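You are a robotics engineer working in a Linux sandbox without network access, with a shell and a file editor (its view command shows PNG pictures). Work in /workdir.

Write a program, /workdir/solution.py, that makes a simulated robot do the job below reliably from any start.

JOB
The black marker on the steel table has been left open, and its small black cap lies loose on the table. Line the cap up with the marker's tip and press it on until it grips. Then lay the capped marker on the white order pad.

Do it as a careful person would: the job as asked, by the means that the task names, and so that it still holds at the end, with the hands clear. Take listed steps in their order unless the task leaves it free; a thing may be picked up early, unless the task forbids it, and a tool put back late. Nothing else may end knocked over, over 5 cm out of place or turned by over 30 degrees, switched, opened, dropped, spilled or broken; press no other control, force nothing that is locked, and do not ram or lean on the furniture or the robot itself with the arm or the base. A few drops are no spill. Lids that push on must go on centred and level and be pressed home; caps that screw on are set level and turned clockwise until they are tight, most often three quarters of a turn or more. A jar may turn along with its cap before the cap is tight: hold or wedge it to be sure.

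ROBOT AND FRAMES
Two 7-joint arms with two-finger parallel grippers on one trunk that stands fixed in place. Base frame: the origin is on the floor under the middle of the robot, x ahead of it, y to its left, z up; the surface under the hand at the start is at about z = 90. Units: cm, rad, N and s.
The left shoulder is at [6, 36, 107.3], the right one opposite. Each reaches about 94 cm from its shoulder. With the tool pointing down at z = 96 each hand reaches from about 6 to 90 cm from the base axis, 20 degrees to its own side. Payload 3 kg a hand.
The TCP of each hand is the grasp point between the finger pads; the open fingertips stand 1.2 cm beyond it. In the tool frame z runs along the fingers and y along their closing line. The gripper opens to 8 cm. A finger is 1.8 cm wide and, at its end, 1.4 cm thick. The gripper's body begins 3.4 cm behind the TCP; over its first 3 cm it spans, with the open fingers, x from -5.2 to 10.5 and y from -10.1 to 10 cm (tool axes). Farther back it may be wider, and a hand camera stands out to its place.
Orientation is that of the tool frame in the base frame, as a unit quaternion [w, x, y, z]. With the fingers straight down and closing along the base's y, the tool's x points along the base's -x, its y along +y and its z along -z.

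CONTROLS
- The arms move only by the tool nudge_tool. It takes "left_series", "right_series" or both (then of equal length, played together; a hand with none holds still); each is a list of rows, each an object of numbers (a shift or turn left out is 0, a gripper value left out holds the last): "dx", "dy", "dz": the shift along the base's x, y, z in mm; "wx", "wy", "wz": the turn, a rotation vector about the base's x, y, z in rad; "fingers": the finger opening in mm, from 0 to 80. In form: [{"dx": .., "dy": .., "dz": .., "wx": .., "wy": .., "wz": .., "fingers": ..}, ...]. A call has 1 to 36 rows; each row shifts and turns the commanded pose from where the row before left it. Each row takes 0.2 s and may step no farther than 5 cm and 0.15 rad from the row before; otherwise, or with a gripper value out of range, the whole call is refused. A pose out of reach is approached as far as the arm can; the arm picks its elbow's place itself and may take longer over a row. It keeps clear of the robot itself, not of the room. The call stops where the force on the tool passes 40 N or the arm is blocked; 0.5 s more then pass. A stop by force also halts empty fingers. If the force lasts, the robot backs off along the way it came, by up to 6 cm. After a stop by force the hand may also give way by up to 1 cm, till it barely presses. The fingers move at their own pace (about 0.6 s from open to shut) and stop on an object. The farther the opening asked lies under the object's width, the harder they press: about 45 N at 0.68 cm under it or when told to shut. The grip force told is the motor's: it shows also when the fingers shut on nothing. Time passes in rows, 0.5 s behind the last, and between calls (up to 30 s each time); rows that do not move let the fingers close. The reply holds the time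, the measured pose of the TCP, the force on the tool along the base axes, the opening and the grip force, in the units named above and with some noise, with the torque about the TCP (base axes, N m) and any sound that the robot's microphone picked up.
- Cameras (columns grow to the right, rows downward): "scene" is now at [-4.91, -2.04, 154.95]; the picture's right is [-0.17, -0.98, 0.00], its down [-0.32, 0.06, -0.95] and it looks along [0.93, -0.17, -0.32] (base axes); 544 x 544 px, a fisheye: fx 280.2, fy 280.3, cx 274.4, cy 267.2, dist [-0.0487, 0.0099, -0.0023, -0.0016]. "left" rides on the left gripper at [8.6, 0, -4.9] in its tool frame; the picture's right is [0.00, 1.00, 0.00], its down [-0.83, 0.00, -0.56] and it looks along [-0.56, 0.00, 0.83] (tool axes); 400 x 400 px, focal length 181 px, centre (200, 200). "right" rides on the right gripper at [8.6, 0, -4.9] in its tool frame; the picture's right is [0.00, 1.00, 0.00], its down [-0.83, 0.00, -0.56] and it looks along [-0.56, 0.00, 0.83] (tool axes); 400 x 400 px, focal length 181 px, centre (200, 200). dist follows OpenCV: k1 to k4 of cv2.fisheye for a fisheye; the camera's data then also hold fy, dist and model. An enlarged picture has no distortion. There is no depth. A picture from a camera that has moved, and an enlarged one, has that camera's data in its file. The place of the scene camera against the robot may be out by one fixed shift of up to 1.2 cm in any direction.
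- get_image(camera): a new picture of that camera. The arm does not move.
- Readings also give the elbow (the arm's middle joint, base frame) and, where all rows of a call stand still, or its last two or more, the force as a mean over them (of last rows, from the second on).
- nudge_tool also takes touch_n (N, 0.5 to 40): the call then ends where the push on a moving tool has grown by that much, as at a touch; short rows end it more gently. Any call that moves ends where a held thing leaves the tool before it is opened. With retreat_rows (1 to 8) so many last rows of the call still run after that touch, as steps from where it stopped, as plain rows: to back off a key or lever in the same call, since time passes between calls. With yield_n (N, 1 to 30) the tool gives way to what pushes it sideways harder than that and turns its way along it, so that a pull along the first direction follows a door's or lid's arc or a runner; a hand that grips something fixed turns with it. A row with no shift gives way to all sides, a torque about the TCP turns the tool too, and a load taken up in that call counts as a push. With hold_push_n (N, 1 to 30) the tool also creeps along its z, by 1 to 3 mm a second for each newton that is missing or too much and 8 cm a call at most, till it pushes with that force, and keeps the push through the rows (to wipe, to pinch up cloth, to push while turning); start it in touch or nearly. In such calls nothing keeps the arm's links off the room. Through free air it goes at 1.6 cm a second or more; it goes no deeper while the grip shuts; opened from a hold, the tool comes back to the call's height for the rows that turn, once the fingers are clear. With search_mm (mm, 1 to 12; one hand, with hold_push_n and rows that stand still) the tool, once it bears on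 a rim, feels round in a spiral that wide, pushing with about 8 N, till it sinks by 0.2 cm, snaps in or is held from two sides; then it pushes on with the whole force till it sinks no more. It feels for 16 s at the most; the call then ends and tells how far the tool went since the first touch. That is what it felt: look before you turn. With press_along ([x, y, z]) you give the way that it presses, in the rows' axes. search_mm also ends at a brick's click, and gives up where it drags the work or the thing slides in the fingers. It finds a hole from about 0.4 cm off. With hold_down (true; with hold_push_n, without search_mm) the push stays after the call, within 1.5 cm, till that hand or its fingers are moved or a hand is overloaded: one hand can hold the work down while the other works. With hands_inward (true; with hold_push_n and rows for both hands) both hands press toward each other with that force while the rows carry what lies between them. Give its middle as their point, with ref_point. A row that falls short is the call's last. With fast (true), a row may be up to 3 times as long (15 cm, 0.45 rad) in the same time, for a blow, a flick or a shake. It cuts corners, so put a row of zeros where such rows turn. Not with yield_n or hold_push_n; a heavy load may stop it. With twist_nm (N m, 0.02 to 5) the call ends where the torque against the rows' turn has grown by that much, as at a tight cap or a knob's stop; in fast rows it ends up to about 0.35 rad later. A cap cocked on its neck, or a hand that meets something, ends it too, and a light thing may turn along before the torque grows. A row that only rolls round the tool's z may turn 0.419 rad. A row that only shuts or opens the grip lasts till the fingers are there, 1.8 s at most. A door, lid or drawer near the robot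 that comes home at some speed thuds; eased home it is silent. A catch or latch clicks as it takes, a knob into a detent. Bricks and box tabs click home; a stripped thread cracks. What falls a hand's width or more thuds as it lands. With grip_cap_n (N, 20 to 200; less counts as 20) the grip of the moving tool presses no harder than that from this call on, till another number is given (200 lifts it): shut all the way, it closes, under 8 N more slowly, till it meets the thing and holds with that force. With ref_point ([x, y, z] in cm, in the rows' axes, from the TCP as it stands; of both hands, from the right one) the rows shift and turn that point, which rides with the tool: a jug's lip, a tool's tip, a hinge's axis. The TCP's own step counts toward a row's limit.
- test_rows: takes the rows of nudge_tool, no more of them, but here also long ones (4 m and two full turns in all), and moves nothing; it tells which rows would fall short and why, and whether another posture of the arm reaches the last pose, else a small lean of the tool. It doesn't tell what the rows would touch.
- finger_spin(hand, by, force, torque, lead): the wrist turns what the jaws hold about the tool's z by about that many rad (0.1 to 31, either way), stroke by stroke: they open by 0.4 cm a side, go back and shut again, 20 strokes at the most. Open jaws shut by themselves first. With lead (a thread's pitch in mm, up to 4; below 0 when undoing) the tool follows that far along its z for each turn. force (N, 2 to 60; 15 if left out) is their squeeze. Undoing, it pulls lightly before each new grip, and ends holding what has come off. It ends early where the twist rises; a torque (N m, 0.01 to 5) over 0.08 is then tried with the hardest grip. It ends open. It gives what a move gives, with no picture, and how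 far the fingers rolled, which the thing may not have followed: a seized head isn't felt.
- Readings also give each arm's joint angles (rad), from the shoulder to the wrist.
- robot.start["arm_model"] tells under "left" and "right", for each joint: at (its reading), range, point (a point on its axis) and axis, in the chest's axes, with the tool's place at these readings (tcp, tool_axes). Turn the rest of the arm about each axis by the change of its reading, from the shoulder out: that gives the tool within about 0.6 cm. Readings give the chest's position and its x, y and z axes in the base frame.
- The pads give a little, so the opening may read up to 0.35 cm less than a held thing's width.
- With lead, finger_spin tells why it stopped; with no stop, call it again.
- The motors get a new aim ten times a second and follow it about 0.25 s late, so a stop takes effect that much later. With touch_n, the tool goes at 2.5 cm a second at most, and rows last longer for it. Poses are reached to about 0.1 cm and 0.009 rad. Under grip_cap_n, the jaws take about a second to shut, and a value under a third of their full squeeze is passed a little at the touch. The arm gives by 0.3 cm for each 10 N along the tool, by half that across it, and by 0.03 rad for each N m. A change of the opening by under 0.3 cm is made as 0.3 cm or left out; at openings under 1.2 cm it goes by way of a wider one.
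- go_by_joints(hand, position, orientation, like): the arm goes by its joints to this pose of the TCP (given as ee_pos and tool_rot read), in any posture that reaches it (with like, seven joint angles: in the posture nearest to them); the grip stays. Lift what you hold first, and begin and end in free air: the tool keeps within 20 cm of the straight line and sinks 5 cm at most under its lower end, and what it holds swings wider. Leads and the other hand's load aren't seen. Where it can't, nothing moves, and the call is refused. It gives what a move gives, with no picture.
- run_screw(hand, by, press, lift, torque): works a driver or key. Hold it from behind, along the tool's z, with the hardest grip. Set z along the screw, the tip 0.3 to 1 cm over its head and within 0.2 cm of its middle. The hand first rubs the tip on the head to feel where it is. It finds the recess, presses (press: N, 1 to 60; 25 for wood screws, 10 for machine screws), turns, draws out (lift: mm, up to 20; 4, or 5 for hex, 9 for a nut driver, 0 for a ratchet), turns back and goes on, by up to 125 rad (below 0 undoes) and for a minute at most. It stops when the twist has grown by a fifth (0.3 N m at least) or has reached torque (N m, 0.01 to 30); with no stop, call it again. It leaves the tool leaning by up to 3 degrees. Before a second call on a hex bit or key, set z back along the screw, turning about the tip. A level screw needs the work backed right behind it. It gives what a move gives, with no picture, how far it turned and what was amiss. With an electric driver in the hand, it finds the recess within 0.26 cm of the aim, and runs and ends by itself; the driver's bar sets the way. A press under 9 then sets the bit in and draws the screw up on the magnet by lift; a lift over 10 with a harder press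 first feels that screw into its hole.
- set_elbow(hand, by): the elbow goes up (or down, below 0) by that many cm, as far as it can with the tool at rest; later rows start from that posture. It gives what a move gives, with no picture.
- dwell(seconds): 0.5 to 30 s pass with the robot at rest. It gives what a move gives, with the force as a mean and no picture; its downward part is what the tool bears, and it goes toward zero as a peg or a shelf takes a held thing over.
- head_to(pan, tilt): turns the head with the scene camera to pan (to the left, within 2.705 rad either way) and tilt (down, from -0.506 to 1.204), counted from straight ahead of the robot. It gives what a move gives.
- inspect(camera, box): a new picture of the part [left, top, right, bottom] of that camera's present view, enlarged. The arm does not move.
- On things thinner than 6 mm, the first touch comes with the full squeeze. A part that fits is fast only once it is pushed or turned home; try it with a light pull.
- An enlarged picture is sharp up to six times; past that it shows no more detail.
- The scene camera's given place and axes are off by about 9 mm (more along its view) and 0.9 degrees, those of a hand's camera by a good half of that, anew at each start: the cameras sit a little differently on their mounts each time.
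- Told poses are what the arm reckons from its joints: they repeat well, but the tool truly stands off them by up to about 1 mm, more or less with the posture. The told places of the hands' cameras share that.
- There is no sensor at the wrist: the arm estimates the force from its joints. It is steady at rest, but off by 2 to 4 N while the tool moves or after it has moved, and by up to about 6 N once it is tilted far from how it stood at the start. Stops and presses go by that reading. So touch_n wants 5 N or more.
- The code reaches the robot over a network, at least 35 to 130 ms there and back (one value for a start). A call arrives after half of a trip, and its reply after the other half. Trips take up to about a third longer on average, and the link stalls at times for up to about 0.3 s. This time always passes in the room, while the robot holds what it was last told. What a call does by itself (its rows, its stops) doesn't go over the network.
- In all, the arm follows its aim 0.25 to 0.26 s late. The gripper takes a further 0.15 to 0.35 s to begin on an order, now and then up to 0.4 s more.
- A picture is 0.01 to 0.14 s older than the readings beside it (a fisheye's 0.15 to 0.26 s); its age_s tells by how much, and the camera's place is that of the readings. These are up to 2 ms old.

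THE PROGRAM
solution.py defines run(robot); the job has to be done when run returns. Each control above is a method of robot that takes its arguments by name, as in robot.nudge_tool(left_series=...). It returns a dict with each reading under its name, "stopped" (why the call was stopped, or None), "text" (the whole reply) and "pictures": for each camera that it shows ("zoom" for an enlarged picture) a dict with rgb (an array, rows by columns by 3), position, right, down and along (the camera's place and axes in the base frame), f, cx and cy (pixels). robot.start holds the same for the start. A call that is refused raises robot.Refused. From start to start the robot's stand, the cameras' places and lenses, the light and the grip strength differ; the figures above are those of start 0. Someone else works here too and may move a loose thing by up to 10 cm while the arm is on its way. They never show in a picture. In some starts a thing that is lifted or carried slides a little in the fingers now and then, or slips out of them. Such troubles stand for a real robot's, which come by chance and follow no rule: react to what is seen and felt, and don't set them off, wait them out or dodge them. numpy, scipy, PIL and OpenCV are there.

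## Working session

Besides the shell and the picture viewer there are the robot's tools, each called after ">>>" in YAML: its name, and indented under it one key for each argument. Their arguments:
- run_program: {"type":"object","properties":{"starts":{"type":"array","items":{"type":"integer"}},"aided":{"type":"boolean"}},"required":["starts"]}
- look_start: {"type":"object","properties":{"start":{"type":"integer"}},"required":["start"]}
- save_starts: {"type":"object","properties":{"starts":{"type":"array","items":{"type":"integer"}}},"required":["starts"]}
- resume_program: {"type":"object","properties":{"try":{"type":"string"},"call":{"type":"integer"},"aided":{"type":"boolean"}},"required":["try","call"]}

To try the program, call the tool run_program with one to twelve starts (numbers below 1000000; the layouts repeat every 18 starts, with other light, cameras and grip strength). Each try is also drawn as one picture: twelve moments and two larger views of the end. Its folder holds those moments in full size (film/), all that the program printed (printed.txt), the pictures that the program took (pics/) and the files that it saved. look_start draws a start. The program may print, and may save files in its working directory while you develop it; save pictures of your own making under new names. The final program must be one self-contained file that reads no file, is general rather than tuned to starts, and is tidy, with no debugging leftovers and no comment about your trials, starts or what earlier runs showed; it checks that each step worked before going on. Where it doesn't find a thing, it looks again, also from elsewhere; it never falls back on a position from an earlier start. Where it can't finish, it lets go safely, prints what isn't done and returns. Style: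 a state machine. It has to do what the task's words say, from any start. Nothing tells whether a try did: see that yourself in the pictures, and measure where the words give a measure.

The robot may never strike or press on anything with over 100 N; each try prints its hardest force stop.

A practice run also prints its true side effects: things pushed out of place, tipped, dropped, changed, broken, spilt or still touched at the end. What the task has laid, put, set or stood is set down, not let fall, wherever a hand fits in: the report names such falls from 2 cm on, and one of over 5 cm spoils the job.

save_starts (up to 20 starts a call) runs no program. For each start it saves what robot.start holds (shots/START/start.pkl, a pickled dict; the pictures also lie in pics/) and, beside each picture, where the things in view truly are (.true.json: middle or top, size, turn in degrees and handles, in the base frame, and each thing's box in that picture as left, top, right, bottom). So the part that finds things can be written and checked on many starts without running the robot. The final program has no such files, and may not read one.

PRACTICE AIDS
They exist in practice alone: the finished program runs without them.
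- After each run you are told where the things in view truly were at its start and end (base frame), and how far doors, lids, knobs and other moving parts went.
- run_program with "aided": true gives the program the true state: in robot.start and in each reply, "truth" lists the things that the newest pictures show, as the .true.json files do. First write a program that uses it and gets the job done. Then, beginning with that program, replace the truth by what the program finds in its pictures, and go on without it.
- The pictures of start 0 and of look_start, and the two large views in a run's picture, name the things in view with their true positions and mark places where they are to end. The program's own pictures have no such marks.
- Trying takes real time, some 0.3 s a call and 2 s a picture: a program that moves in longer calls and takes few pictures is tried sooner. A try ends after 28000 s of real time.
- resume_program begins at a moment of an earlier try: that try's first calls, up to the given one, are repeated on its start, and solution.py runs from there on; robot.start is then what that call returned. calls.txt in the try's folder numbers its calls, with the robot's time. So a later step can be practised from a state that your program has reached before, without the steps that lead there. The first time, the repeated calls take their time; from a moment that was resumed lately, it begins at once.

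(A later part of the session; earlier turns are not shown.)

```bash
cd /workdir; ls runs; for s in 8 9 13 14 15; do echo "=== $s"; cut -c1-220 runs/011_start$s/printed.txt | grep -v '^$' | head -70; done
```

```text
002_start0
003_start0
004_start0
005_start0
006_start0
007_start0
008_start1
008_start2
008_start3
008_start4
009_start2
010_start2
011_start10
011_start11
011_start12
011_start13
011_start14
011_start15
011_start16
011_start5
011_start6
011_start7
011_start8
011_start9
=== 8
3.7 scene0  | ker [69.3, -9.5, 90.7] -78.0 90 | cap [62.1, -6.0, 92.1] -90.0 0 | pad [65.8, 11.8, 90.7] -66.0 0
3.7 surveyF  | ker [69.3, -9.5, 90.7] -78.0 90 | cap [62.1, -6.0, 92.1] -90.0 0 | pad [65.8, 11.8, 90.7] -66.0 0
3.7 survey  | ker [69.3, -9.5, 90.7] -78.0 90 | cap [62.1, -6.0, 92.1] -90.0 0 | pad [65.8, 11.8, 90.7] -66.0 0
3.7 fingerL  | ker [69.3, -9.5, 90.7] -78.0 90 | cap [62.1, -6.0, 92.1] -90.0 0 | pad [65.8, 11.8, 90.7] -66.0 0
3.7 fingerR  | ker [69.3, -9.5, 90.7] -78.0 90 | cap [62.1, -6.0, 92.1] -90.0 0 | pad [65.8, 11.8, 90.7] -66.0 0
3.7 surveyF  | ker [69.3, -9.5, 90.7] -78.0 90 | cap [62.1, -6.0, 92.1] -90.0 0 | pad [65.8, 11.8, 90.7] -66.0 0
3.7 survey  | ker [69.3, -9.5, 90.7] -78.0 90 | cap [62.1, -6.0, 92.1] -90.0 0 | pad [65.8, 11.8, 90.7] -66.0 0
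3.7 fingerL  | ker [69.3, -9.5, 90.7] -78.0 90 | cap [62.1, -6.0, 92.1] -90.0 0 | pad [65.8, 11.8, 90.7] -66.0 0
3.7 fingerR  | ker [69.3, -9.5, 90.7] -78.0 90 | cap [62.1, -6.0, 92.1] -90.0 0 | pad [65.8, 11.8, 90.7] -66.0 0
9.4 capF  | ker [69.3, -9.5, 90.7] -78.0 90 | cap [62.1, -6.0, 92.1] -90.0 0 | pad [65.8, 11.8, 90.7] -66.0 0
10.6 capnear  | ker [74.2, -7.0, 90.8] -77.0 90 | cap [62.1, -6.0, 92.1] -90.0 0 | pad [65.8, 11.8, 90.7] -66.0 0
13.6 capin  | ker [77.3, -4.6, 90.8] -76.0 90 | cap [62.1, -6.0, 92.1] -90.0 0 | pad [65.8, 11.8, 90.7] -66.0 0
grip 15.3 left [62.11, -6.0, 93.31] F [-1.8, -0.3, 2.3] gap 1.72 27.2 stop: None {}
16.4 capheld  | ker [77.3, -4.6, 90.8] -76.0 90 | cap [62.1, -6.0, 97.8] -90.0 0 in [ 0.01 -0.01  1.18] | pad [65.8, 11.8, 90.7] -66.0 0
22.6 markfar  | ker [77.3, -4.6, 90.8] -76.0 90 | cap [58.3, 15.5, 102.8] -90.0 0 in [-0.01  0.02  1.18] | pad [65.8, 11.8, 90.7] -66.0 0
24.5 marknear  | ker [77.3, -4.6, 90.8] -76.0 90 | cap [58.3, 15.5, 102.8] -90.0 0 in [0.   0.01 1.19] | pad [65.8, 11.8, 90.7] -66.0 0
29.1 markin  | ker [77.3, -4.6, 90.8] -76.0 90 | cap [58.3, 15.5, 102.8] -90.0 0 in [-0.02  0.03  1.19] | pad [65.8, 11.8, 90.7] -66.0 0
grip 30.8 right [71.98, -5.91, 91.39] F [0.7, 0.4, 1.7] gap 1.36 26.7 stop: None {}
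32.0 markheld  | ker [77.3, -4.5, 97.4] -77.0 90 in [-5.55  0.1   0.59] | cap [58.3, 15.5, 102.8] -90.0 0 in [-0.01  0.02  1.18] | pad [65.8, 11.8, 90.7] -66.0 0
41.4 preL  | ker [61.1, -9.6, 98.8] 52.0 69 in [-5.6   0.01  1.14] | cap [61.1, -0.9, 103.3] -34.0 65 in [-0.05  0.07  1.2 ] | pad [65.8, 11.8, 90.7] -66.0 0
41.4 preR  | ker [61.1, -9.6, 98.8] 52.0 69 in [-5.6   0.01  1.14] | cap [61.1, -0.9, 103.3] -34.0 65 in [-0.05  0.07  1.2 ] | pad [65.8, 11.8, 90.7] -66.0 0
41.4 preS  | ker [61.1, -9.6, 98.8] 52.0 69 in [-5.6   0.01  1.14] | cap [61.1, -0.9, 103.3] -34.0 65 in [-0.05  0.07  1.2 ] | pad [65.8, 11.8, 90.7] -66.0 0
rel [9.79 0.4  0.  ]
43.5 midL  | ker [61.2, -10.0, 98.6] 51.0 70 in [-5.55 -0.01  1.13] | cap [61.3, -2.1, 102.3] -34.0 65 in [-0.06  0.05  1.19] | pad [65.8, 11.8, 90.7] -66.0 0
43.5 midR  | ker [61.2, -10.0, 98.6] 51.0 70 in [-5.55 -0.01  1.13] | cap [61.3, -2.1, 102.3] -34.0 65 in [-0.06  0.05  1.19] | pad [65.8, 11.8, 90.7] -66.0 0
43.5 midS  | ker [61.2, -10.0, 98.6] 51.0 70 in [-5.55 -0.01  1.13] | cap [61.3, -2.1, 102.3] -34.0 65 in [-0.06  0.05  1.19] | pad [65.8, 11.8, 90.7] -66.0 0
poke [0 0] -12.9
poke [0.09 0.  ] -14.0
poke [0.05 0.08] -13.8
poke [-0.04  0.08] -12.2
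poke [-0.09  0.  ] -13.8
poke [-0.05 -0.08] -10.7
poke [ 0.05 -0.08] -13.1
poke [0.18 0.  ] -12.6
poke [0.16 0.09] -12.4
poke [0.09 0.16] -13.4
poke [0.   0.18] -12.9
poke [-0.09  0.16] -11.9
poke [-0.16  0.09] -14.9
poke [-0.18  0.  ] -13.4
poke [-0.16 -0.09] -12.9
poke [-0.09 -0.16] -13.2
poke [-0.   -0.18] -13.3
poke [ 0.09 -0.16] 0.1
pressed 105.3 right [61.27, -16.41, 97.14] F [0.3, -24.2, -9.8] gap 1.36 27.0 stop: None {}
eased 106.9 right [61.12, -15.6, 97.41] F [-0.8, -10.8, -2.5] gap 1.36 27.1 stop: None {}
grip 108.5 left [61.23, -3.65, 101.73] F [-0.1, 2.4, 0.3] gap 4.52 0.1 stop: None {}
109.5 doneS  | ker [61.0, -9.8, 98.2] 45.0 74 in [-5.19  0.07  1.66] | cap [69.7, 6.6, 91.4] -133.0 107 | pad [65.8, 11.8, 90.7] -66.0 0
109.5 doneL  | ker [61.0, -9.8, 98.2] 45.0 74 in [-5.19  0.07  1.66] | cap [69.7, 6.6, 91.4] -133.0 107 | pad [65.8, 11.8, 90.7] -66.0 0
120.7 padF  | ker [61.9, 11.9, 100.3] -122.0 100 in [-5.04  0.08  1.72] | cap [69.7, 6.6, 91.4] -133.0 107 | pad [65.8, 11.8, 90.7] -66.0 0
121.8 padF2  | ker [64.4, 11.9, 95.4] -122.0 100 in [-5.11  0.05  1.63] | cap [69.7, 6.6, 91.4] -133.0 107 | pad [65.8, 11.8, 90.7] -66.0 0
grip 126.5 right [59.28, 11.77, 92.53] F [2.7, 1.3, 1.0] gap 3.48 0.0 stop: None {}
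129.3 end  | ker [64.4, 11.9, 91.4] -90.0 90 | cap [69.8, 6.6, 91.4] -135.0 107 | pad [66.0, 11.8, 90.7] -66.0 0
=== 9
4.2 scene0  | ker [69.3, -14.5, 90.7] -78.0 90 | cap [62.1, -11.0, 92.1] -90.0 0 | pad [65.8, 6.8, 90.7] -66.0 0
4.2 surveyF  | ker [69.3, -14.5, 90.7] -78.0 90 | cap [62.1, -11.0, 92.1] -90.0 0 | pad [65.8, 6.8, 90.7] -66.0 0
4.2 survey  | ker [69.3, -14.5, 90.7] -78.0 90 | cap [62.1, -11.0, 92.1] -90.0 0 | pad [65.8, 6.8, 90.7] -66.0 0
4.2 fingerL  | ker [69.3, -14.5, 90.7] -78.0 90 | cap [62.1, -11.0, 92.1] -90.0 0 | pad [65.8, 6.8, 90.7] -66.0 0
4.2 fingerR  | ker [69.3, -14.5, 90.7] -78.0 90 | cap [62.1, -11.0, 92.1] -90.0 0 | pad [65.8, 6.8, 90.7] -66.0 0
4.2 surveyF  | ker [69.3, -14.5, 90.7] -78.0 90 | cap [62.1, -11.0, 92.1] -90.0 0 | pad [65.8, 6.8, 90.7] -66.0 0
4.2 survey  | ker [69.3, -14.5, 90.7] -78.0 90 | cap [62.1, -11.0, 92.1] -90.0 0 | pad [65.8, 6.8, 90.7] -66.0 0
4.2 fingerL  | ker [69.3, -14.5, 90.7] -78.0 90 | cap [62.1, -11.0, 92.1] -90.0 0 | pad [65.8, 6.8, 90.7] -66.0 0
4.2 fingerR  | ker [69.3, -14.5, 90.7] -78.0 90 | cap [62.1, -11.0, 92.1] -90.0 0 | pad [65.8, 6.8, 90.7] -66.0 0
8.6 capF  | ker [69.3, -14.5, 90.7] -78.0 90 | cap [62.1, -11.0, 92.1] -90.0 0 | pad [65.8, 6.8, 90.7] -66.0 0
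9.6 capnear  | ker [69.3, -14.5, 90.7] -78.0 90 | cap [62.1, -11.0, 92.1] -90.0 0 | pad [65.8, 6.8, 90.7] -66.0 0
12.6 capin  | ker [74.8, -15.9, 90.8] -72.0 90 | cap [62.1, -11.0, 92.1] -90.0 0 | pad [65.8, 6.8, 90.7] -66.0 0
grip 14.2 left [62.09, -11.03, 93.25] F [1.1, 0.0, 0.5] gap 1.73 31.3 stop: None {}
15.2 capheld  | ker [74.8, -15.9, 90.8] -72.0 90 | cap [62.1, -11.0, 97.8] -90.0 0 in [-0.02 -0.02  1.09] | pad [65.8, 6.8, 90.7] -66.0 0
19.8 markfar  | ker [74.8, -15.9, 90.8] -72.0 90 | cap [58.3, 10.6, 102.9] -49.0 0 in [-0.01  0.11  1.09] | pad [65.8, 6.8, 90.7] -66.0 0
21.8 marknear  | ker [74.8, -15.9, 90.8] -72.0 90 | cap [58.3, 10.6, 102.8] -49.0 0 in [0.04 0.09 1.18] | pad [65.8, 6.8, 90.7] -66.0 0
25.4 markin  | ker [74.8, -15.9, 90.8] -72.0 90 | cap [58.3, 10.6, 102.8] -49.0 0 in [0.01 0.1  1.18] | pad [65.8, 6.8, 90.7] -66.0 0
grip 27.3 right [69.61, -17.56, 91.42] F [0.1, -1.9, 1.0] gap 1.37 31.2 stop: None {}
move 28.5 right [69.57, -17.6, 97.92] F [-2.2, 0.1, -0.5] gap 0.0 24.0 stop: stopped in row 3 (right hand): the held thing left the tool; the commanded pose is now the measured one {}
28.5 markheld  | ker [74.2, -16.1, 90.8] -71.0 90 in [-4.85 -0.01  7.13] | cap [58.3, 10.6, 102.8] -49.0 0 in [0.02 0.1  1.18] | pad [65.8, 6.8, 90.7] -66.0 0
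37.5 preL  | ker [74.2, -16.1, 90.8] -71.0 90 in [ -1.29 -14.28   7.97] | cap [59.7, -6.3, 103.3] -24.0 65 in [0.22 0.08 1.18] | pad [65.8, 6.8, 90.7] -66.0 0
37.5 preR  | ker [74.2, -16.1, 90.8] -71.0 90 in [ -1.29 -14.28   7.97] | cap [59.7, -6.3, 103.3] -24.0 65 in [0.22 0.08 1.18] | pad [65.8, 6.8, 90.7] -66.0 0
37.5 preS  | ker [74.2, -16.1, 90.8] -71.0 90 in [ -1.29 -14.28   7.97] | cap [59.7, -6.3, 103.3] -24.0 65 in [0.22 0.08 1.18] | pad [65.8, 6.8, 90.7] -66.0 0
LOST
41.0 survey  | ker [74.2, -16.1, 90.8] -71.0 90 in [-11.16  -0.    34.17] | cap [62.7, 14.0, 123.8] -47.0 1 in [0.28 0.01 1.13] | pad [65.8, 6.8, 90.7] -66.0 0
41.0 survey  | ker [74.2, -16.1, 90.8] -71.0 90 in [-11.16  -0.    34.17] | cap [62.7, 14.1, 123.8] -47.0 1 in [0.28 0.11 1.13] | pad [65.8, 6.8, 90.7] -66.0 0
=== 13
4.6 scene0  | ker [69.3, -9.5, 90.7] -78.0 90 | cap [62.1, -6.0, 92.1] -90.0 0 | pad [65.8, 11.8, 90.7] -66.0 0
4.6 surveyF  | ker [69.3, -9.5, 90.7] -78.0 90 | cap [62.1, -6.0, 92.1] -90.0 0 | pad [65.8, 11.8, 90.7] -66.0 0
4.6 survey  | ker [69.3, -9.5, 90.7] -78.0 90 | cap [62.1, -6.0, 92.1] -90.0 0 | pad [65.8, 11.8, 90.7] -66.0 0
4.6 fingerL  | ker [69.3, -9.5, 90.7] -78.0 90 | cap [62.1, -6.0, 92.1] -90.0 0 | pad [65.8, 11.8, 90.7] -66.0 0
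4.6 fingerR  | ker [69.3, -9.5, 90.7] -78.0 90 | cap [62.1, -6.0, 92.1] -90.0 0 | pad [65.8, 11.8, 90.7] -66.0 0
4.6 surveyF  | ker [69.3, -9.5, 90.7] -78.0 90 | cap [62.1, -6.0, 92.1] -90.0 0 | pad [65.8, 11.8, 90.7] -66.0 0
4.6 survey  | ker [69.3, -9.5, 90.7] -78.0 90 | cap [62.1, -6.0, 92.1] -90.0 0 | pad [65.8, 11.8, 90.7] -66.0 0
4.6 fingerL  | ker [69.3, -9.5, 90.7] -78.0 90 | cap [62.1, -6.0, 92.1] -90.0 0 | pad [65.8, 11.8, 90.7] -66.0 0
4.6 fingerR  | ker [69.3, -9.5, 90.7] -78.0 90 | cap [62.1, -6.0, 92.1] -90.0 0 | pad [65.8, 11.8, 90.7] -66.0 0
9.7 capF  | ker [69.3, -9.5, 90.7] -78.0 90 | cap [62.1, -6.0, 92.1] -90.0 0 | pad [65.8, 11.8, 90.7] -66.0 0
11.0 capnear  | ker [72.0, -11.0, 90.8] -58.0 90 | cap [62.1, -6.0, 92.1] -90.0 0 | pad [65.8, 11.8, 90.7] -66.0 0
14.1 capin  | ker [75.1, -12.8, 90.8] 119.0 90 | cap [62.1, -6.0, 92.1] -90.0 0 | pad [65.8, 11.8, 90.7] -66.0 0
grip 15.9 left [62.1, -6.01, 93.31] F [-0.3, 1.2, 3.1] gap 1.74 27.1 stop: None {}
16.9 capheld  | ker [75.1, -12.8, 90.8] 119.0 90 | cap [62.1, -6.1, 97.9] -90.0 0 in [-0.07 -0.04  1.1 ] | pad [65.8, 11.8, 90.7] -66.0 0
24.6 markfar  | ker [75.1, -12.8, 90.8] 119.0 90 | cap [58.3, 15.5, 102.9] -90.0 0 in [-0.02  0.01  1.08] | pad [65.8, 11.8, 90.7] -66.0 0
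26.6 marknear  | ker [75.1, -12.8, 90.8] 119.0 90 | cap [58.3, 15.5, 102.9] -90.0 0 in [-0.01  0.03  1.09] | pad [65.8, 11.8, 90.7] -66.0 0
move 30.7 right [72.35, -16.61, 93.61] F [-1.2, -0.7, 4.1] gap 3.99 0.1 stop: stopped in row 6 (right hand): the force on the tool changed by as much as was asked; the commanded pose now lies on the row's line, as far al
30.7 markin  | ker [75.1, -12.8, 90.8] 119.0 90 | cap [58.3, 15.5, 102.9] -90.0 0 in [-0.02  0.02  1.1 ] | pad [65.8, 11.8, 90.7] -66.0 0
grip 32.5 right [72.32, -16.65, 93.65] F [-0.5, -1.3, 4.0] gap 0.0 21.8 stop: None {}
34.8 markheld  | ker [75.1, -12.8, 90.8] 119.0 90 in [-4.59 -2.89  6.9 ] | cap [58.3, 15.5, 102.9] -90.0 0 in [-0.   0.   1.1] | pad [65.8, 11.8, 90.7] -66.0 0
43.9 preL  | ker [75.1, -12.8, 90.8] 119.0 90 in [11.58 10.71  6.59] | cap [59.9, -1.3, 103.5] -90.0 65 in [-0.01 -0.09  1.15] | pad [65.8, 11.8, 90.7] -66.0 0
43.9 preR  | ker [75.1, -12.8, 90.8] 119.0 90 in [11.58 10.71  6.59] | cap [59.9, -1.3, 103.5] -90.0 65 in [-0.01 -0.09  1.15] | pad [65.8, 11.8, 90.7] -66.0 0
43.9 preS  | ker [75.1, -12.8, 90.8] 119.0 90 in [11.58 10.71  6.59] | cap [59.9, -1.3, 103.5] -90.0 65 in [-0.01 -0.09  1.15] | pad [65.8, 11.8, 90.7] -66.0 0
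LOST
45.1 survey  | ker [75.1, -12.8, 90.8] 119.0 90 in [11.6  10.71  6.6 ] | cap [59.9, -1.1, 103.7] -90.0 64 in [-0.03 -0.05  1.15] | pad [65.8, 11.8, 90.7] -66.0 0
45.1 survey  | ker [75.1, -12.8, 90.8] 119.0 90 in [11.6  10.71  6.6 ] | cap [59.9, -1.1, 103.7] -90.0 64 in [-0.03 -0.05  1.15] | pad [65.8, 11.8, 90.7] -66.0 0
=== 14
3.8 scene0  | ker [69.3, -9.5, 90.7] -78.0 90 | cap [62.1, -6.0, 92.1] -90.0 0 | pad [65.8, 11.8, 90.7] -66.0 0
3.8 surveyF  | ker [69.3, -9.5, 90.7] -78.0 90 | cap [62.1, -6.0, 92.1] -90.0 0 | pad [65.8, 11.8, 90.7] -66.0 0
3.8 survey  | ker [69.3, -9.5, 90.7] -78.0 90 | cap [62.1, -6.0, 92.1] -90.0 0 | pad [65.8, 11.8, 90.7] -66.0 0
3.8 fingerL  | ker [69.3, -9.5, 90.7] -78.0 90 | cap [62.1, -6.0, 92.1] -90.0 0 | pad [65.8, 11.8, 90.7] -66.0 0
3.8 fingerR  | ker [69.3, -9.5, 90.7] -78.0 90 | cap [62.1, -6.0, 92.1] -90.0 0 | pad [65.8, 11.8, 90.7] -66.0 0
3.8 surveyF  | ker [69.3, -9.5, 90.7] -78.0 90 | cap [62.1, -6.0, 92.1] -90.0 0 | pad [65.8, 11.8, 90.7] -66.0 0
3.8 survey  | ker [69.3, -9.5, 90.7] -78.0 90 | cap [62.1, -6.0, 92.1] -90.0 0 | pad [65.8, 11.8, 90.7] -66.0 0
3.8 fingerL  | ker [69.3, -9.5, 90.7] -78.0 90 | cap [62.1, -6.0, 92.1] -90.0 0 | pad [65.8, 11.8, 90.7] -66.0 0
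3.8 fingerR  | ker [69.3, -9.5, 90.7] -78.0 90 | cap [62.1, -6.0, 92.1] -90.0 0 | pad [65.8, 11.8, 90.7] -66.0 0
8.1 capF  | ker [69.3, -9.5, 90.7] -78.0 90 | cap [62.1, -6.0, 92.1] -90.0 0 | pad [65.8, 11.8, 90.7] -66.0 0
9.1 capnear  | ker [69.3, -9.5, 90.7] -78.0 90 | cap [62.1, -6.0, 92.1] -90.0 0 | pad [65.8, 11.8, 90.7] -66.0 0
12.0 capin  | ker [75.4, -6.6, 90.8] -78.0 90 | cap [62.1, -6.0, 92.1] -90.0 0 | pad [65.8, 11.8, 90.7] -66.0 0
grip 13.8 left [62.13, -6.02, 93.34] F [-1.1, 0.2, 2.2] gap 1.74 23.9 stop: None {}
14.8 capheld  | ker [75.4, -6.6, 90.8] -78.0 90 | cap [62.1, -6.0, 97.8] -90.0 0 in [0.   0.01 1.21] | pad [65.8, 11.8, 90.7] -66.0 0
move 16.6 left [59.43, 9.03, 102.46] F [-0.2, -1.5, -0.9] gap 0.0 19.1 stop: stopped in row 6 (left hand): the held thing left the tool; the commanded pose is now the measured one {}
19.6 markfar  | ker [75.4, -6.6, 90.8] -78.0 90 | cap [60.2, 4.2, 92.8] -119.0 0 in [-0.8  -4.84  9.7 ] | pad [65.8, 11.8, 90.7] -66.0 0
21.2 marknear  | ker [75.4, -6.6, 90.8] -78.0 90 | cap [60.2, 4.2, 92.8] -119.0 0 in [-0.81 -4.84  9.7 ] | pad [65.8, 11.8, 90.7] -66.0 0
25.6 markin  | ker [75.4, -6.6, 90.8] -78.0 90 | cap [60.2, 4.2, 92.8] -119.0 0 in [-0.79 -4.84  9.68] | pad [65.8, 11.8, 90.7] -66.0 0
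grip 27.4 right [70.02, -7.71, 91.44] F [0.7, 0.7, -0.1] gap 1.39 24.4 stop: None {}
move 28.7 right [70.0, -7.73, 97.96] F [1.3, 0.4, -0.4] gap 0.0 19.3 stop: stopped in row 3 (right hand): the held thing left the tool; the commanded pose is now the measured one {}
28.7 markheld  | ker [74.3, -7.5, 90.8] 95.0 90 in [-4.27 -0.69  7.15] | cap [60.2, 4.2, 92.8] -119.0 0 in [-0.8  -4.83  9.69] | pad [65.8, 11.8, 90.7] -66.0 0
move 30.4 right [61.1, -10.21, 98.83] F [0.8, 0.6, -0.2] gap 0.0 19.0 stop: stopped in row 4 (left hand): the force on the tool passed its limit at 44 N (the readings are from after the stop) (hand on the other arm); the
38.0 preL  | ker [74.3, -7.5, 90.8] 95.0 90 in [ -4.25 -14.37   9.49] | cap [60.2, 4.2, 92.8] -119.0 0 in [-0.38 11.99  0.67] | pad [65.8, 11.8, 90.7] -66.0 0
38.0 preR  | ker [74.3, -7.5, 90.8] 95.0 90 in [ -4.25 -14.37   9.49] | cap [60.2, 4.2, 92.8] -119.0 0 in [-0.38 11.99  0.67] | pad [65.8, 11.8, 90.7] -66.0 0
38.0 preS  | ker [74.3, -7.5, 90.8] 95.0 90 in [ -4.25 -14.37   9.49] | cap [60.2, 4.2, 92.8] -119.0 0 in [-0.38 11.99  0.67] | pad [65.8, 11.8, 90.7] -66.0 0
LOST
41.6 survey  | ker [74.3, -7.5, 90.8] 95.0 90 in [-10.97   8.35  34.24] | cap [60.2, 4.2, 92.8] -119.0 0 in [ 2.78 -9.88 32.15] | pad [65.8, 11.8, 90.7] -66.0 0
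41.6 survey  | ker [74.3, -7.5, 90.8] 95.0 90 in [-10.97   8.35  34.24] | cap [60.2, 4.2, 92.8] -119.0 0 in [ 2.78 -9.88 32.15] | pad [65.8, 11.8, 90.7] -66.0 0
=== 15
4.5 scene0  | ker [69.3, -9.5, 90.7] -78.0 90 | cap [62.1, -6.0, 92.1] -90.0 0 | pad [65.8, 11.8, 90.7] -66.0 0
4.5 surveyF  | ker [69.3, -9.5, 90.7] -78.0 90 | cap [62.1, -6.0, 92.1] -90.0 0 | pad [65.8, 11.8, 90.7] -66.0 0
4.5 survey  | ker [69.3, -9.5, 90.7] -78.0 90 | cap [62.1, -6.0, 92.1] -90.0 0 | pad [65.8, 11.8, 90.7] -66.0 0
4.5 fingerL  | ker [69.3, -9.5, 90.7] -78.0 90 | cap [62.1, -6.0, 92.1] -90.0 0 | pad [65.8, 11.8, 90.7] -66.0 0
4.5 fingerR  | ker [69.3, -9.5, 90.7] -78.0 90 | cap [62.1, -6.0, 92.1] -90.0 0 | pad [65.8, 11.8, 90.7] -66.0 0
4.5 surveyF  | ker [69.3, -9.5, 90.7] -78.0 90 | cap [62.1, -6.0, 92.1] -90.0 0 | pad [65.8, 11.8, 90.7] -66.0 0
4.5 survey  | ker [69.3, -9.5, 90.7] -78.0 90 | cap [62.1, -6.0, 92.1] -90.0 0 | pad [65.8, 11.8, 90.7] -66.0 0
4.5 fingerL  | ker [69.3, -9.5, 90.7] -78.0 90 | cap [62.1, -6.0, 92.1] -90.0 0 | pad [65.8, 11.8, 90.7] -66.0 0
4.5 fingerR  | ker [69.3, -9.5, 90.7] -78.0 90 | cap [62.1, -6.0, 92.1] -90.0 0 | pad [65.8, 11.8, 90.7] -66.0 0
9.8 capF  | ker [69.3, -9.5, 90.7] -78.0 90 | cap [62.1, -6.0, 92.1] -90.0 0 | pad [65.8, 11.8, 90.7] -66.0 0
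10.9 capnear  | ker [69.3, -9.5, 90.7] -78.0 90 | cap [62.1, -6.0, 92.1] -90.0 0 | pad [65.8, 11.8, 90.7] -66.0 0
13.9 capin  | ker [69.3, -9.5, 90.7] -78.0 90 | cap [62.1, -6.0, 92.1] -90.0 0 | pad [65.8, 11.8, 90.7] -66.0 0
grip 15.5 left [62.14, -6.0, 93.31] F [-1.2, 0.2, 2.7] gap 1.72 28.6 stop: None {}
16.5 capheld  | ker [69.3, -9.5, 90.7] -78.0 90 | cap [62.1, -6.0, 97.8] -90.0 0 in [-0.   -0.03  1.18] | pad [65.8, 11.8, 90.7] -66.0 0
22.1 markfar  | ker [69.3, -9.5, 90.7] -78.0 90 | cap [58.2, 15.5, 102.9] -64.0 0 in [0.09 0.03 1.09] | pad [65.8, 11.8, 90.7] -66.0 0
24.2 marknear  | ker [69.3, -9.5, 90.7] -78.0 90 | cap [58.2, 15.5, 102.9] -64.0 0 in [0.11 0.02 1.09] | pad [65.8, 11.8, 90.7] -66.0 0
28.6 markin  | ker [69.3, -9.5, 90.7] -78.0 90 | cap [58.2, 15.5, 102.9] -65.0 0 in [0.1  0.02 1.09] | pad [65.8, 11.8, 90.7] -66.0 0
grip 30.5 right [66.85, -10.05, 91.37] F [0.5, -1.1, 0.2] gap 1.36 28.9 stop: None {}
32.0 markheld  | ker [69.3, -9.5, 97.0] -98.0 96 in [-2.58 -0.01  1.01] | cap [58.2, 15.5, 102.9] -65.0 0 in [0.09 0.02 1.09] | pad [65.8, 11.8, 90.7] -66.0 0
40.8 preL  | ker [59.9, -10.1, 98.5] 40.0 76 in [-2.42  0.02  1.38] | cap [59.9, -1.3, 103.4] -43.0 65 in [0.01 0.   1.2 ] | pad [65.8, 11.8, 90.7] -66.0 0
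40.8 preR  | ker [59.9, -10.1, 98.5] 40.0 76 in [-2.42  0.02  1.38] | cap [59.9, -1.3, 103.4] -43.0 65 in [0.01 0.   1.2 ] | pad [65.8, 11.8, 90.7] -66.0 0
40.8 preS  | ker [59.9, -10.1, 98.5] 40.0 76 in [-2.42  0.02  1.38] | cap [59.9, -1.3, 103.4] -43.0 65 in [0.01 0.   1.2 ] | pad [65.8, 11.8, 90.7] -66.0 0
rel [10.05  0.72  0.  ]
42.9 midL  | ker [59.9, -10.0, 98.5] 40.0 76 in [-2.5   0.02  1.42] | cap [59.9, -3.0, 101.8] -43.0 65 in [-0.01  0.    1.15] | pad [65.8, 11.8, 90.7] -66.0 0
42.9 midR  | ker [59.9, -10.0, 98.5] 40.0 76 in [-2.5   0.02  1.42] | cap [59.8, -3.0, 101.8] -43.0 65 in [0.09 0.   1.15] | pad [65.8, 11.8, 90.7] -66.0 0
42.9 midS  | ker [59.9, -10.0, 98.5] 40.0 76 in [-2.5   0.02  1.42] | cap [59.9, -3.0, 101.8] -43.0 65 in [-0.01  0.    1.15] | pad [65.8, 11.8, 90.7] -66.0 0
poke [0 0] -4.4
poke [0.09 0.  ] -4.6
poke [0.05 0.08] -3.7
poke [-0.04  0.08] -4.1
poke [-0.09  0.  ] -4.8
poke [-0.05 -0.08] -3.9
poke [ 0.05 -0.08] -4.3
poke [0.18 0.  ] -3.4
poke [0.16 0.09] -3.8
poke [0.09 0.16] -5.9
poke [0.   0.18] -2.5
pressed 80.5 right [60.1, -13.69, 98.61] F [2.7, -20.8, -4.6] gap 1.36 28.2 stop: None {}
eased 82.4 right [59.97, -13.17, 98.79] F [0.3, -9.8, -0.9] gap 1.36 28.9 stop: None {}
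grip 84.0 left [59.74, -3.98, 101.35] F [-2.1, 6.8, 4.1] gap 4.54 0.2 stop: None {}
85.0 doneS  | ker [59.9, -10.2, 97.8] 4.0 89 in [-2.02  0.01  1.96] | cap [61.1, -3.9, 91.7] 83.0 84 | pad [65.8, 11.8, 90.7] -66.0 0
85.0 doneL  | ker [59.9, -10.2, 97.8] 4.0 89 in [-2.02  0.01  1.96] | cap [60.8, -4.6, 91.3] 115.0 84 | pad [65.8, 11.8, 90.7] -66.0 0
95.8 padF  | ker [58.8, 11.8, 100.1] -143.0 114 in [-1.98  0.03  1.93] | cap [60.4, -4.6, 90.9] 130.0 90 | pad [65.8, 11.8, 90.7] -66.0 0
97.0 padF2  | ker [64.3, 11.8, 95.0] -143.0 114 in [-2.01 -0.02  1.97] | cap [60.4, -4.6, 90.9] 130.0 90 | pad [65.8, 11.8, 90.7] -66.0 0
move 99.8 right [62.31, 11.79, 95.42] F [-1.8, -1.5, -0.4] gap 1.36 28.6 stop: stopped in row 3 (right hand): the force on the tool changed by as much as was asked; the commanded pose now lies on the row's line, as far a
grip 101.6 right [62.31, 11.79, 95.43] F [-1.8, -1.6, -0.3] gap 3.46 0.0 stop: None {}
104.4 end  | ker [64.1, 11.8, 91.4] -90.0 90 | cap [60.4, -4.6, 90.9] 130.0 90 | pad [65.9, 11.9, 90.7] -66.0 0
```

```bash
cd /workdir; cat mont.py kin.py; cat > dat.py <<'E'
import pickle,glob,numpy as np,cv2
def load(s):
    f=f'runs/008_start{s}/data.pkl' if s<5 else f'runs/011_start{s}/data.pkl'
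    return pickle.load(open(f,'rb'))
def get(D,tag,cam=None,k=0):
    L=[d for d in D if d['tag']==tag and (cam is None or d.get('cam')==cam)]
    return L[k] if L else None
def mont(ims,cols,name,size=None):
    ims=[cv2.resize(i,(size,size),interpolation=cv2.INTER_AREA if i.shape[0]>size else cv2.INTER_CUBIC) if size else i for i in ims]
    ims=[np.dstack([i]*3) if i.ndim==2 else i for i in ims]
    while len(ims)%cols: ims.append(ims[0]*0)
    cv2.imwrite(name,np.vstack([np.hstack(ims[i:i+cols]) for i in range(0,len(ims),cols)])[...,::-1])
E
python -c "
from dat import *
ims=[]
for s in (5,6,7,9):
    D=load(s)
    ims+=[get(D,'survey','left')['pic']['rgb'],get(D,'survey','right')['pic']['rgb']]
mont(ims,4,'/tmp/a.png')
print(get(D,'survey','left')['truth'].keys())
for n,t in get(D,'scene0')['truth'].items(): print(n,t['centre'],t['size'],t['yaw'],t['foot_top_z'])
"
```

```text
import sys
from PIL import Image, ImageDraw
out=sys.argv[1]; cols=int(sys.argv[2]); sz=int(sys.argv[3]); fs=sys.argv[4:]
rows=(len(fs)+cols-1)//cols
im=Image.new('RGB',(cols*sz,rows*sz))
for k,f in enumerate(fs):
    a=Image.open(f).convert('RGB'); s=sz/max(a.size); a=a.resize((int(a.size[0]*s),int(a.size[1]*s)),Image.LANCZOS)
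    ImageDraw.Draw(a).text((3,3),'/'.join(f.split('/')[1::2])[-45:],fill=(255,255,0))
    im.paste(a,(sz*(k%cols),sz*(k//cols)))
im.save(out)
import numpy as np, pickle
from scipy.spatial.transform import Rotation as Rot
def q2R(q): return Rot.from_quat([q[1],q[2],q[3],q[0]]).as_matrix()
class Arm:
    def __init__(s,m):
        s.at=np.array(m['at']);s.rng=np.array(m['range']);s.pt=np.array(m['point'])+[0,0,107.3];s.ax=np.array(m['axis']);s.ax/=np.linalg.norm(s.ax,axis=1)[:,None]
        s.tcp=np.array(m['tcp'])+[0,0,107.3];s.R=np.array(m['tool_axes']).T
    def fk(s,q):
        R=np.eye(3);t=np.zeros(3);P=[];A=[]
        for i in range(7):
            P.append(R@s.pt[i]+t);A.append(R@s.ax[i])
            r=Rot.from_rotvec(s.ax[i]*(q[i]-s.at[i])).as_matrix()
            t=R@(s.pt[i]-r@s.pt[i])+t;R=R@r
        return R@s.tcp+t,R@s.R,np.array(P),np.array(A)
    def ik(s,q,p,R,n=40):
        q=np.array(q,float)
        p0,R0,_,_=s.fk(q);w=Rot.from_matrix(R@R0.T).as_rotvec()
        for k in range(n+15):
            a=min(1,(k+1)/n)
            pt=p0+a*(p-p0);Rt=Rot.from_rotvec(a*w).as_matrix()@R0
            for _ in range(2):
                x,Rx,P,A=s.fk(q)
                J=np.vstack([np.cross(A,x-P).T/30,A.T]);e=np.r_[(pt-x)/30,Rot.from_matrix(Rt@Rx.T).as_rotvec()]
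                q=np.clip(q+J.T@np.linalg.solve(J@J.T+1e-3*np.eye(6),e),s.rng[:,0],s.rng[:,1])
        x,Rx,P,A=s.fk(q)
        return q,np.linalg.norm(x-p),Rot.from_matrix(R@Rx.T).magnitude(),P
def frame(z,x):
    z=np.array(z,float);z/=np.linalg.norm(z);x=np.array(x,float);x-=z*(x@z);x/=np.linalg.norm(x);return np.c_[x,np.cross(z,x),z]
if __name__=='__main__':
    np.set_printoptions(precision=2,suppress=True,linewidth=200)
    for i in range(0,18,3):
        s=pickle.load(open(f'shots/{i}/start.pkl','rb'))
        for h in ('left','right'):
            p=s['pictures'][h];R=q2R(s[h+'_tool_rot'])
            print(i,h,R.T@(p['position']-s[h+'_ee_pos']),R.T@p['along']*100,R.T@p['right']*100,p['f'],p['cx'],p['cy'])
        p=s['pictures']['scene'];print('   ',p['f'],p['cx'],p['cy'])
    s=pickle.load(open('shots/0/start.pkl','rb'))
    L=Arm(s['arm_model']['left']);Rr=Arm(s['arm_model']['right'])
    for az in (90,60,45,120):
      for el in (0,25,45):
        a,e=np.radians(az),np.radians(el)
        d=np.array([np.cos(a)*np.cos(e),np.sin(a)*np.cos(e),np.sin(e)])
        up=np.array([0,0,1.])-d*d[2];up/=np.linalg.norm(up)
        tip=np.array([59,-8,104.])
        q,ep,er,P=Rr.ik(Rr.at,tip-8*d,frame(-up,-d));print(az,el,'R',q,round(ep,2),round(er,2),P[3],P[5])
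        for name,x in (('up',up),('down',-up),('near',np.cross(up,d)),('far',-np.cross(up,d))):
            q,ep,er,P=L.ik(L.at,tip+2*d,frame(-d,x));print('      L',name,q,round(ep,2),round(er,2),P[3],P[5])
dict_keys(['marker', 'order pad', 'bottle cap', 'frosted bottle', 'marker cap', 'fried-chicken box'])
marker [69.3, -14.5, 90.7] [1.5, 1.5, 13.3] -78.0 [89.8, 91.6]
order pad [65.8, 6.8, 90.7] [12.2, 19.6, 1.5] -66.0 [90.0, 91.5]
bottle cap [75.9, -3.3, 108.5] [7.4, 7.4, 1.3] -70.0 [107.8, 109.1]
frosted bottle [75.9, -3.3, 99.4] [10.3, 10.3, 18.8] -70.0 [90.0, 108.8]
marker cap [62.1, -11.0, 92.1] [1.8, 2.0, 4.3] -90.0 [90.0, 94.3]
fried-chicken box [80.4, 35.0, 98.2] [19.6, 12.3, 6.3] 54.0 [90.7, 105.8]
```

View /tmp/a.png

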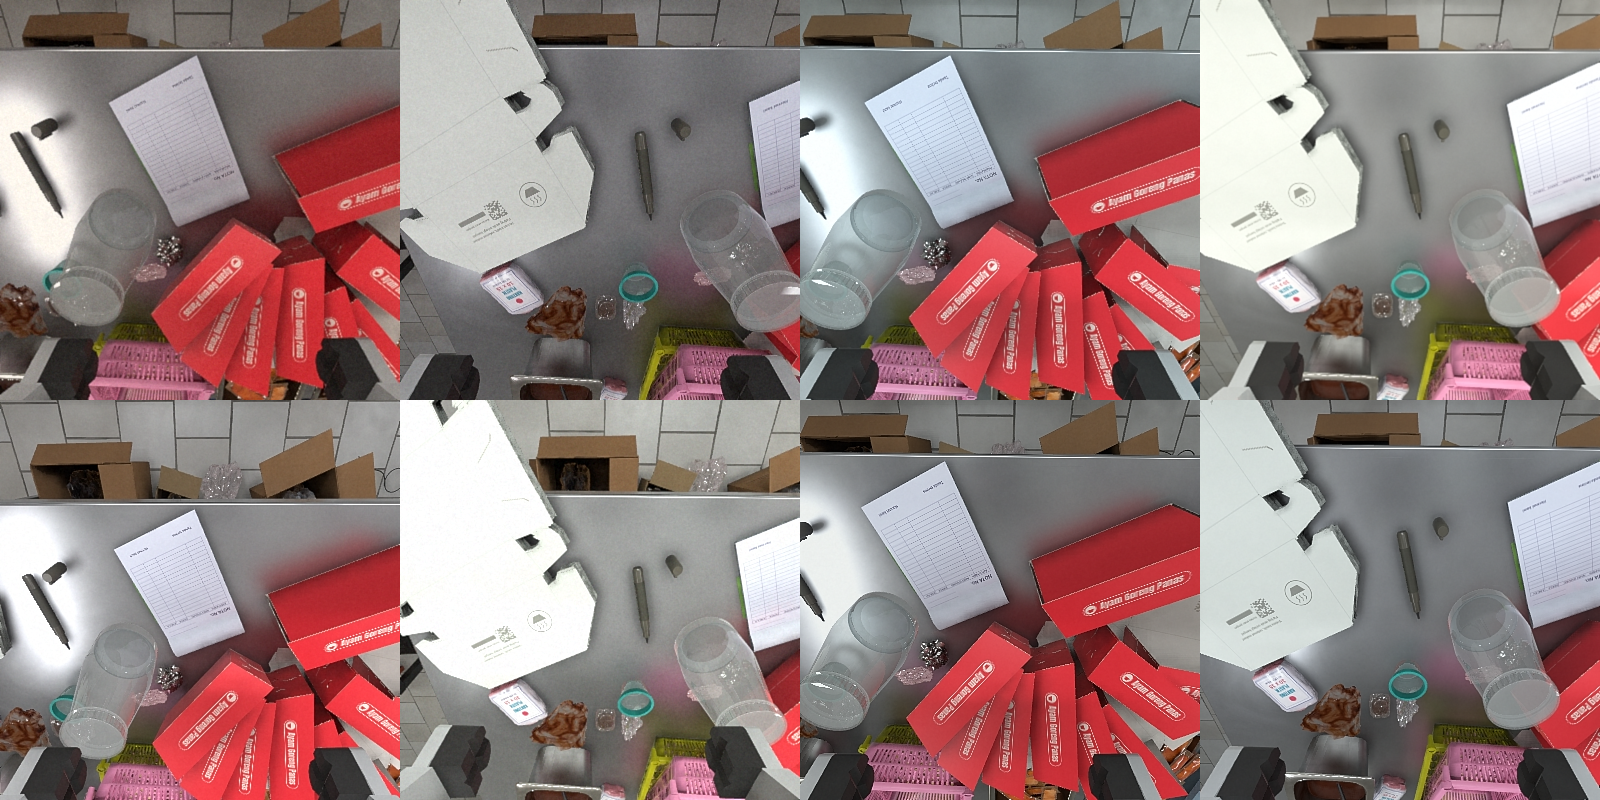

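```bash
cd /workdir; python -c "
from dat import *
ims=[]
for s in (5,7,15):
    D=load(s)
    ims+=[get(D,t)['pic']['rgb'] for t in ('preL','preR','preS','midL')]
mont(ims,4,'/tmp/a.png',400)
"
```

```text
(no output)
```

View /tmp/a.png

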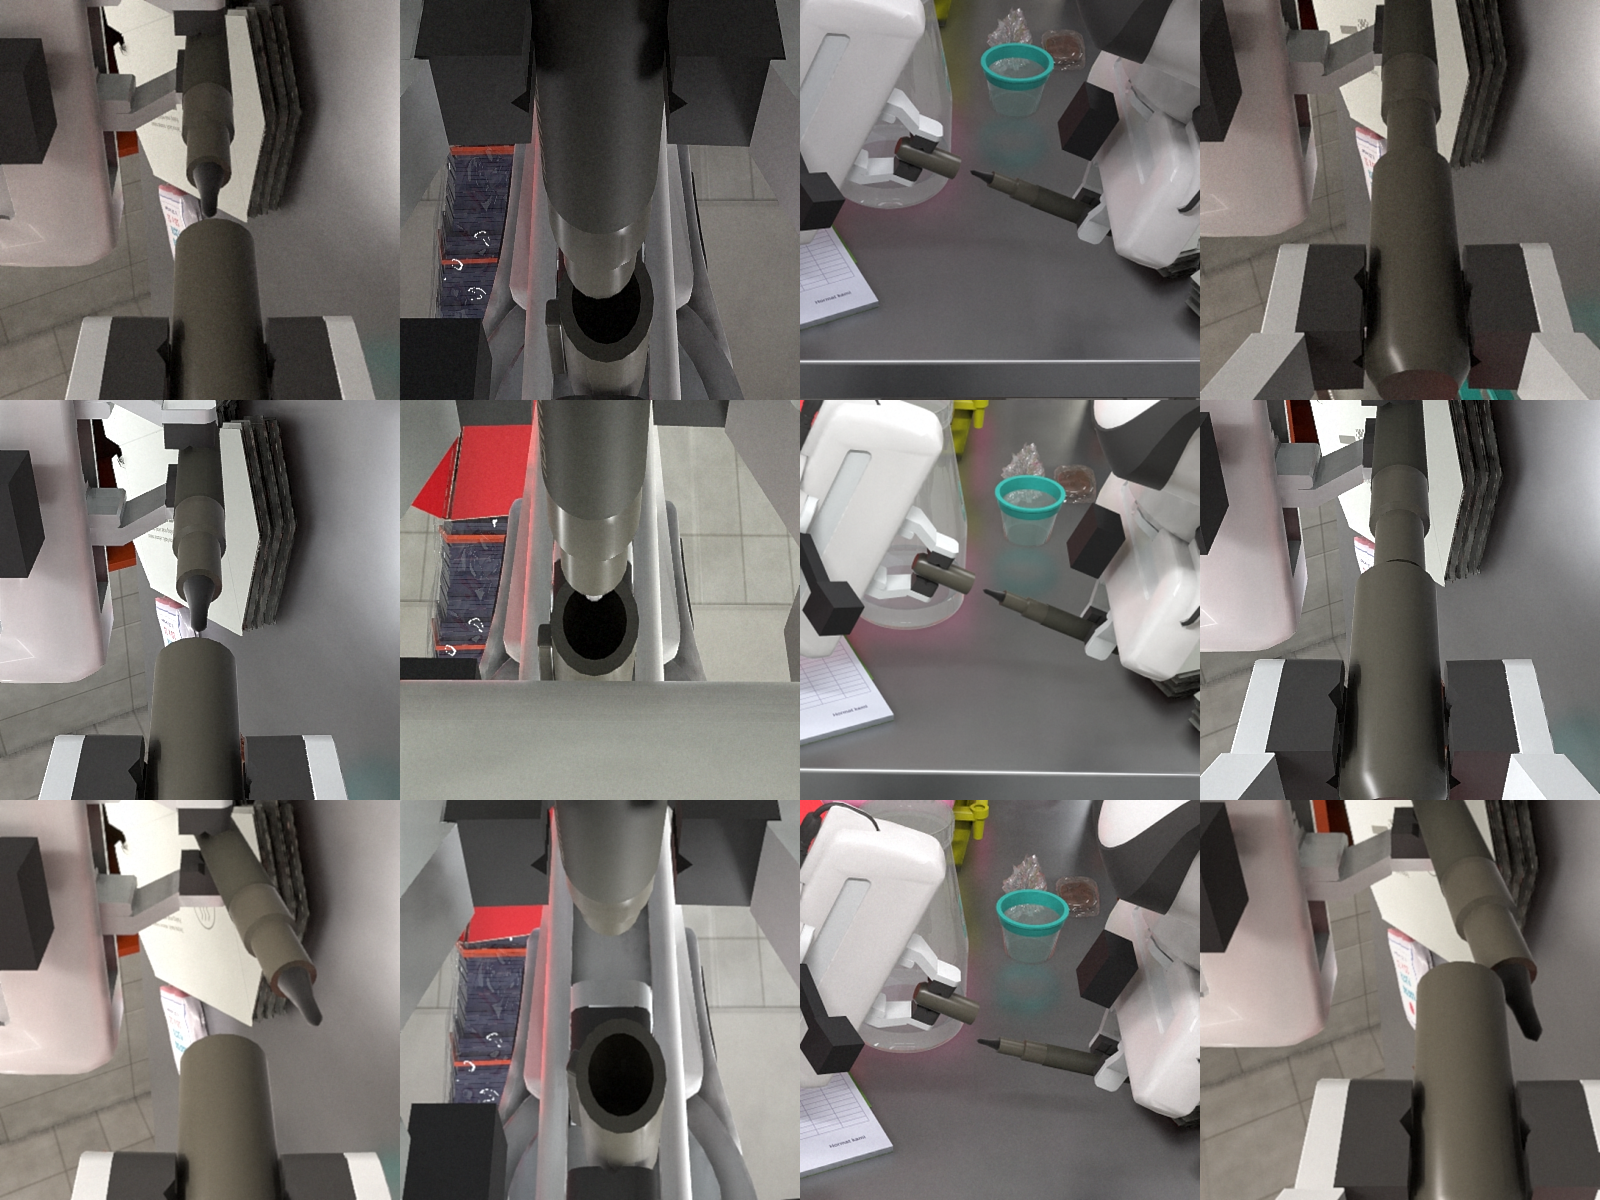

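```bash
cd /workdir; python -c "
from dat import *
ims=[]
for s in (5,7):
    D=load(s)
    ims+=[get(D,t,c)['pic']['rgb'] for c in ('left','right') for t in ('fingerL','fingerR')]
D=load(10)
ims+=[get(D,t)['pic']['rgb'] for t in ('capnear','capin','capheld','marknear')]
ims=[(255*(i/255.)**0.7).astype('uint8') for i in ims]
mont(ims,4,'/tmp/a.png',400)
"
```

```text
(no output)
```

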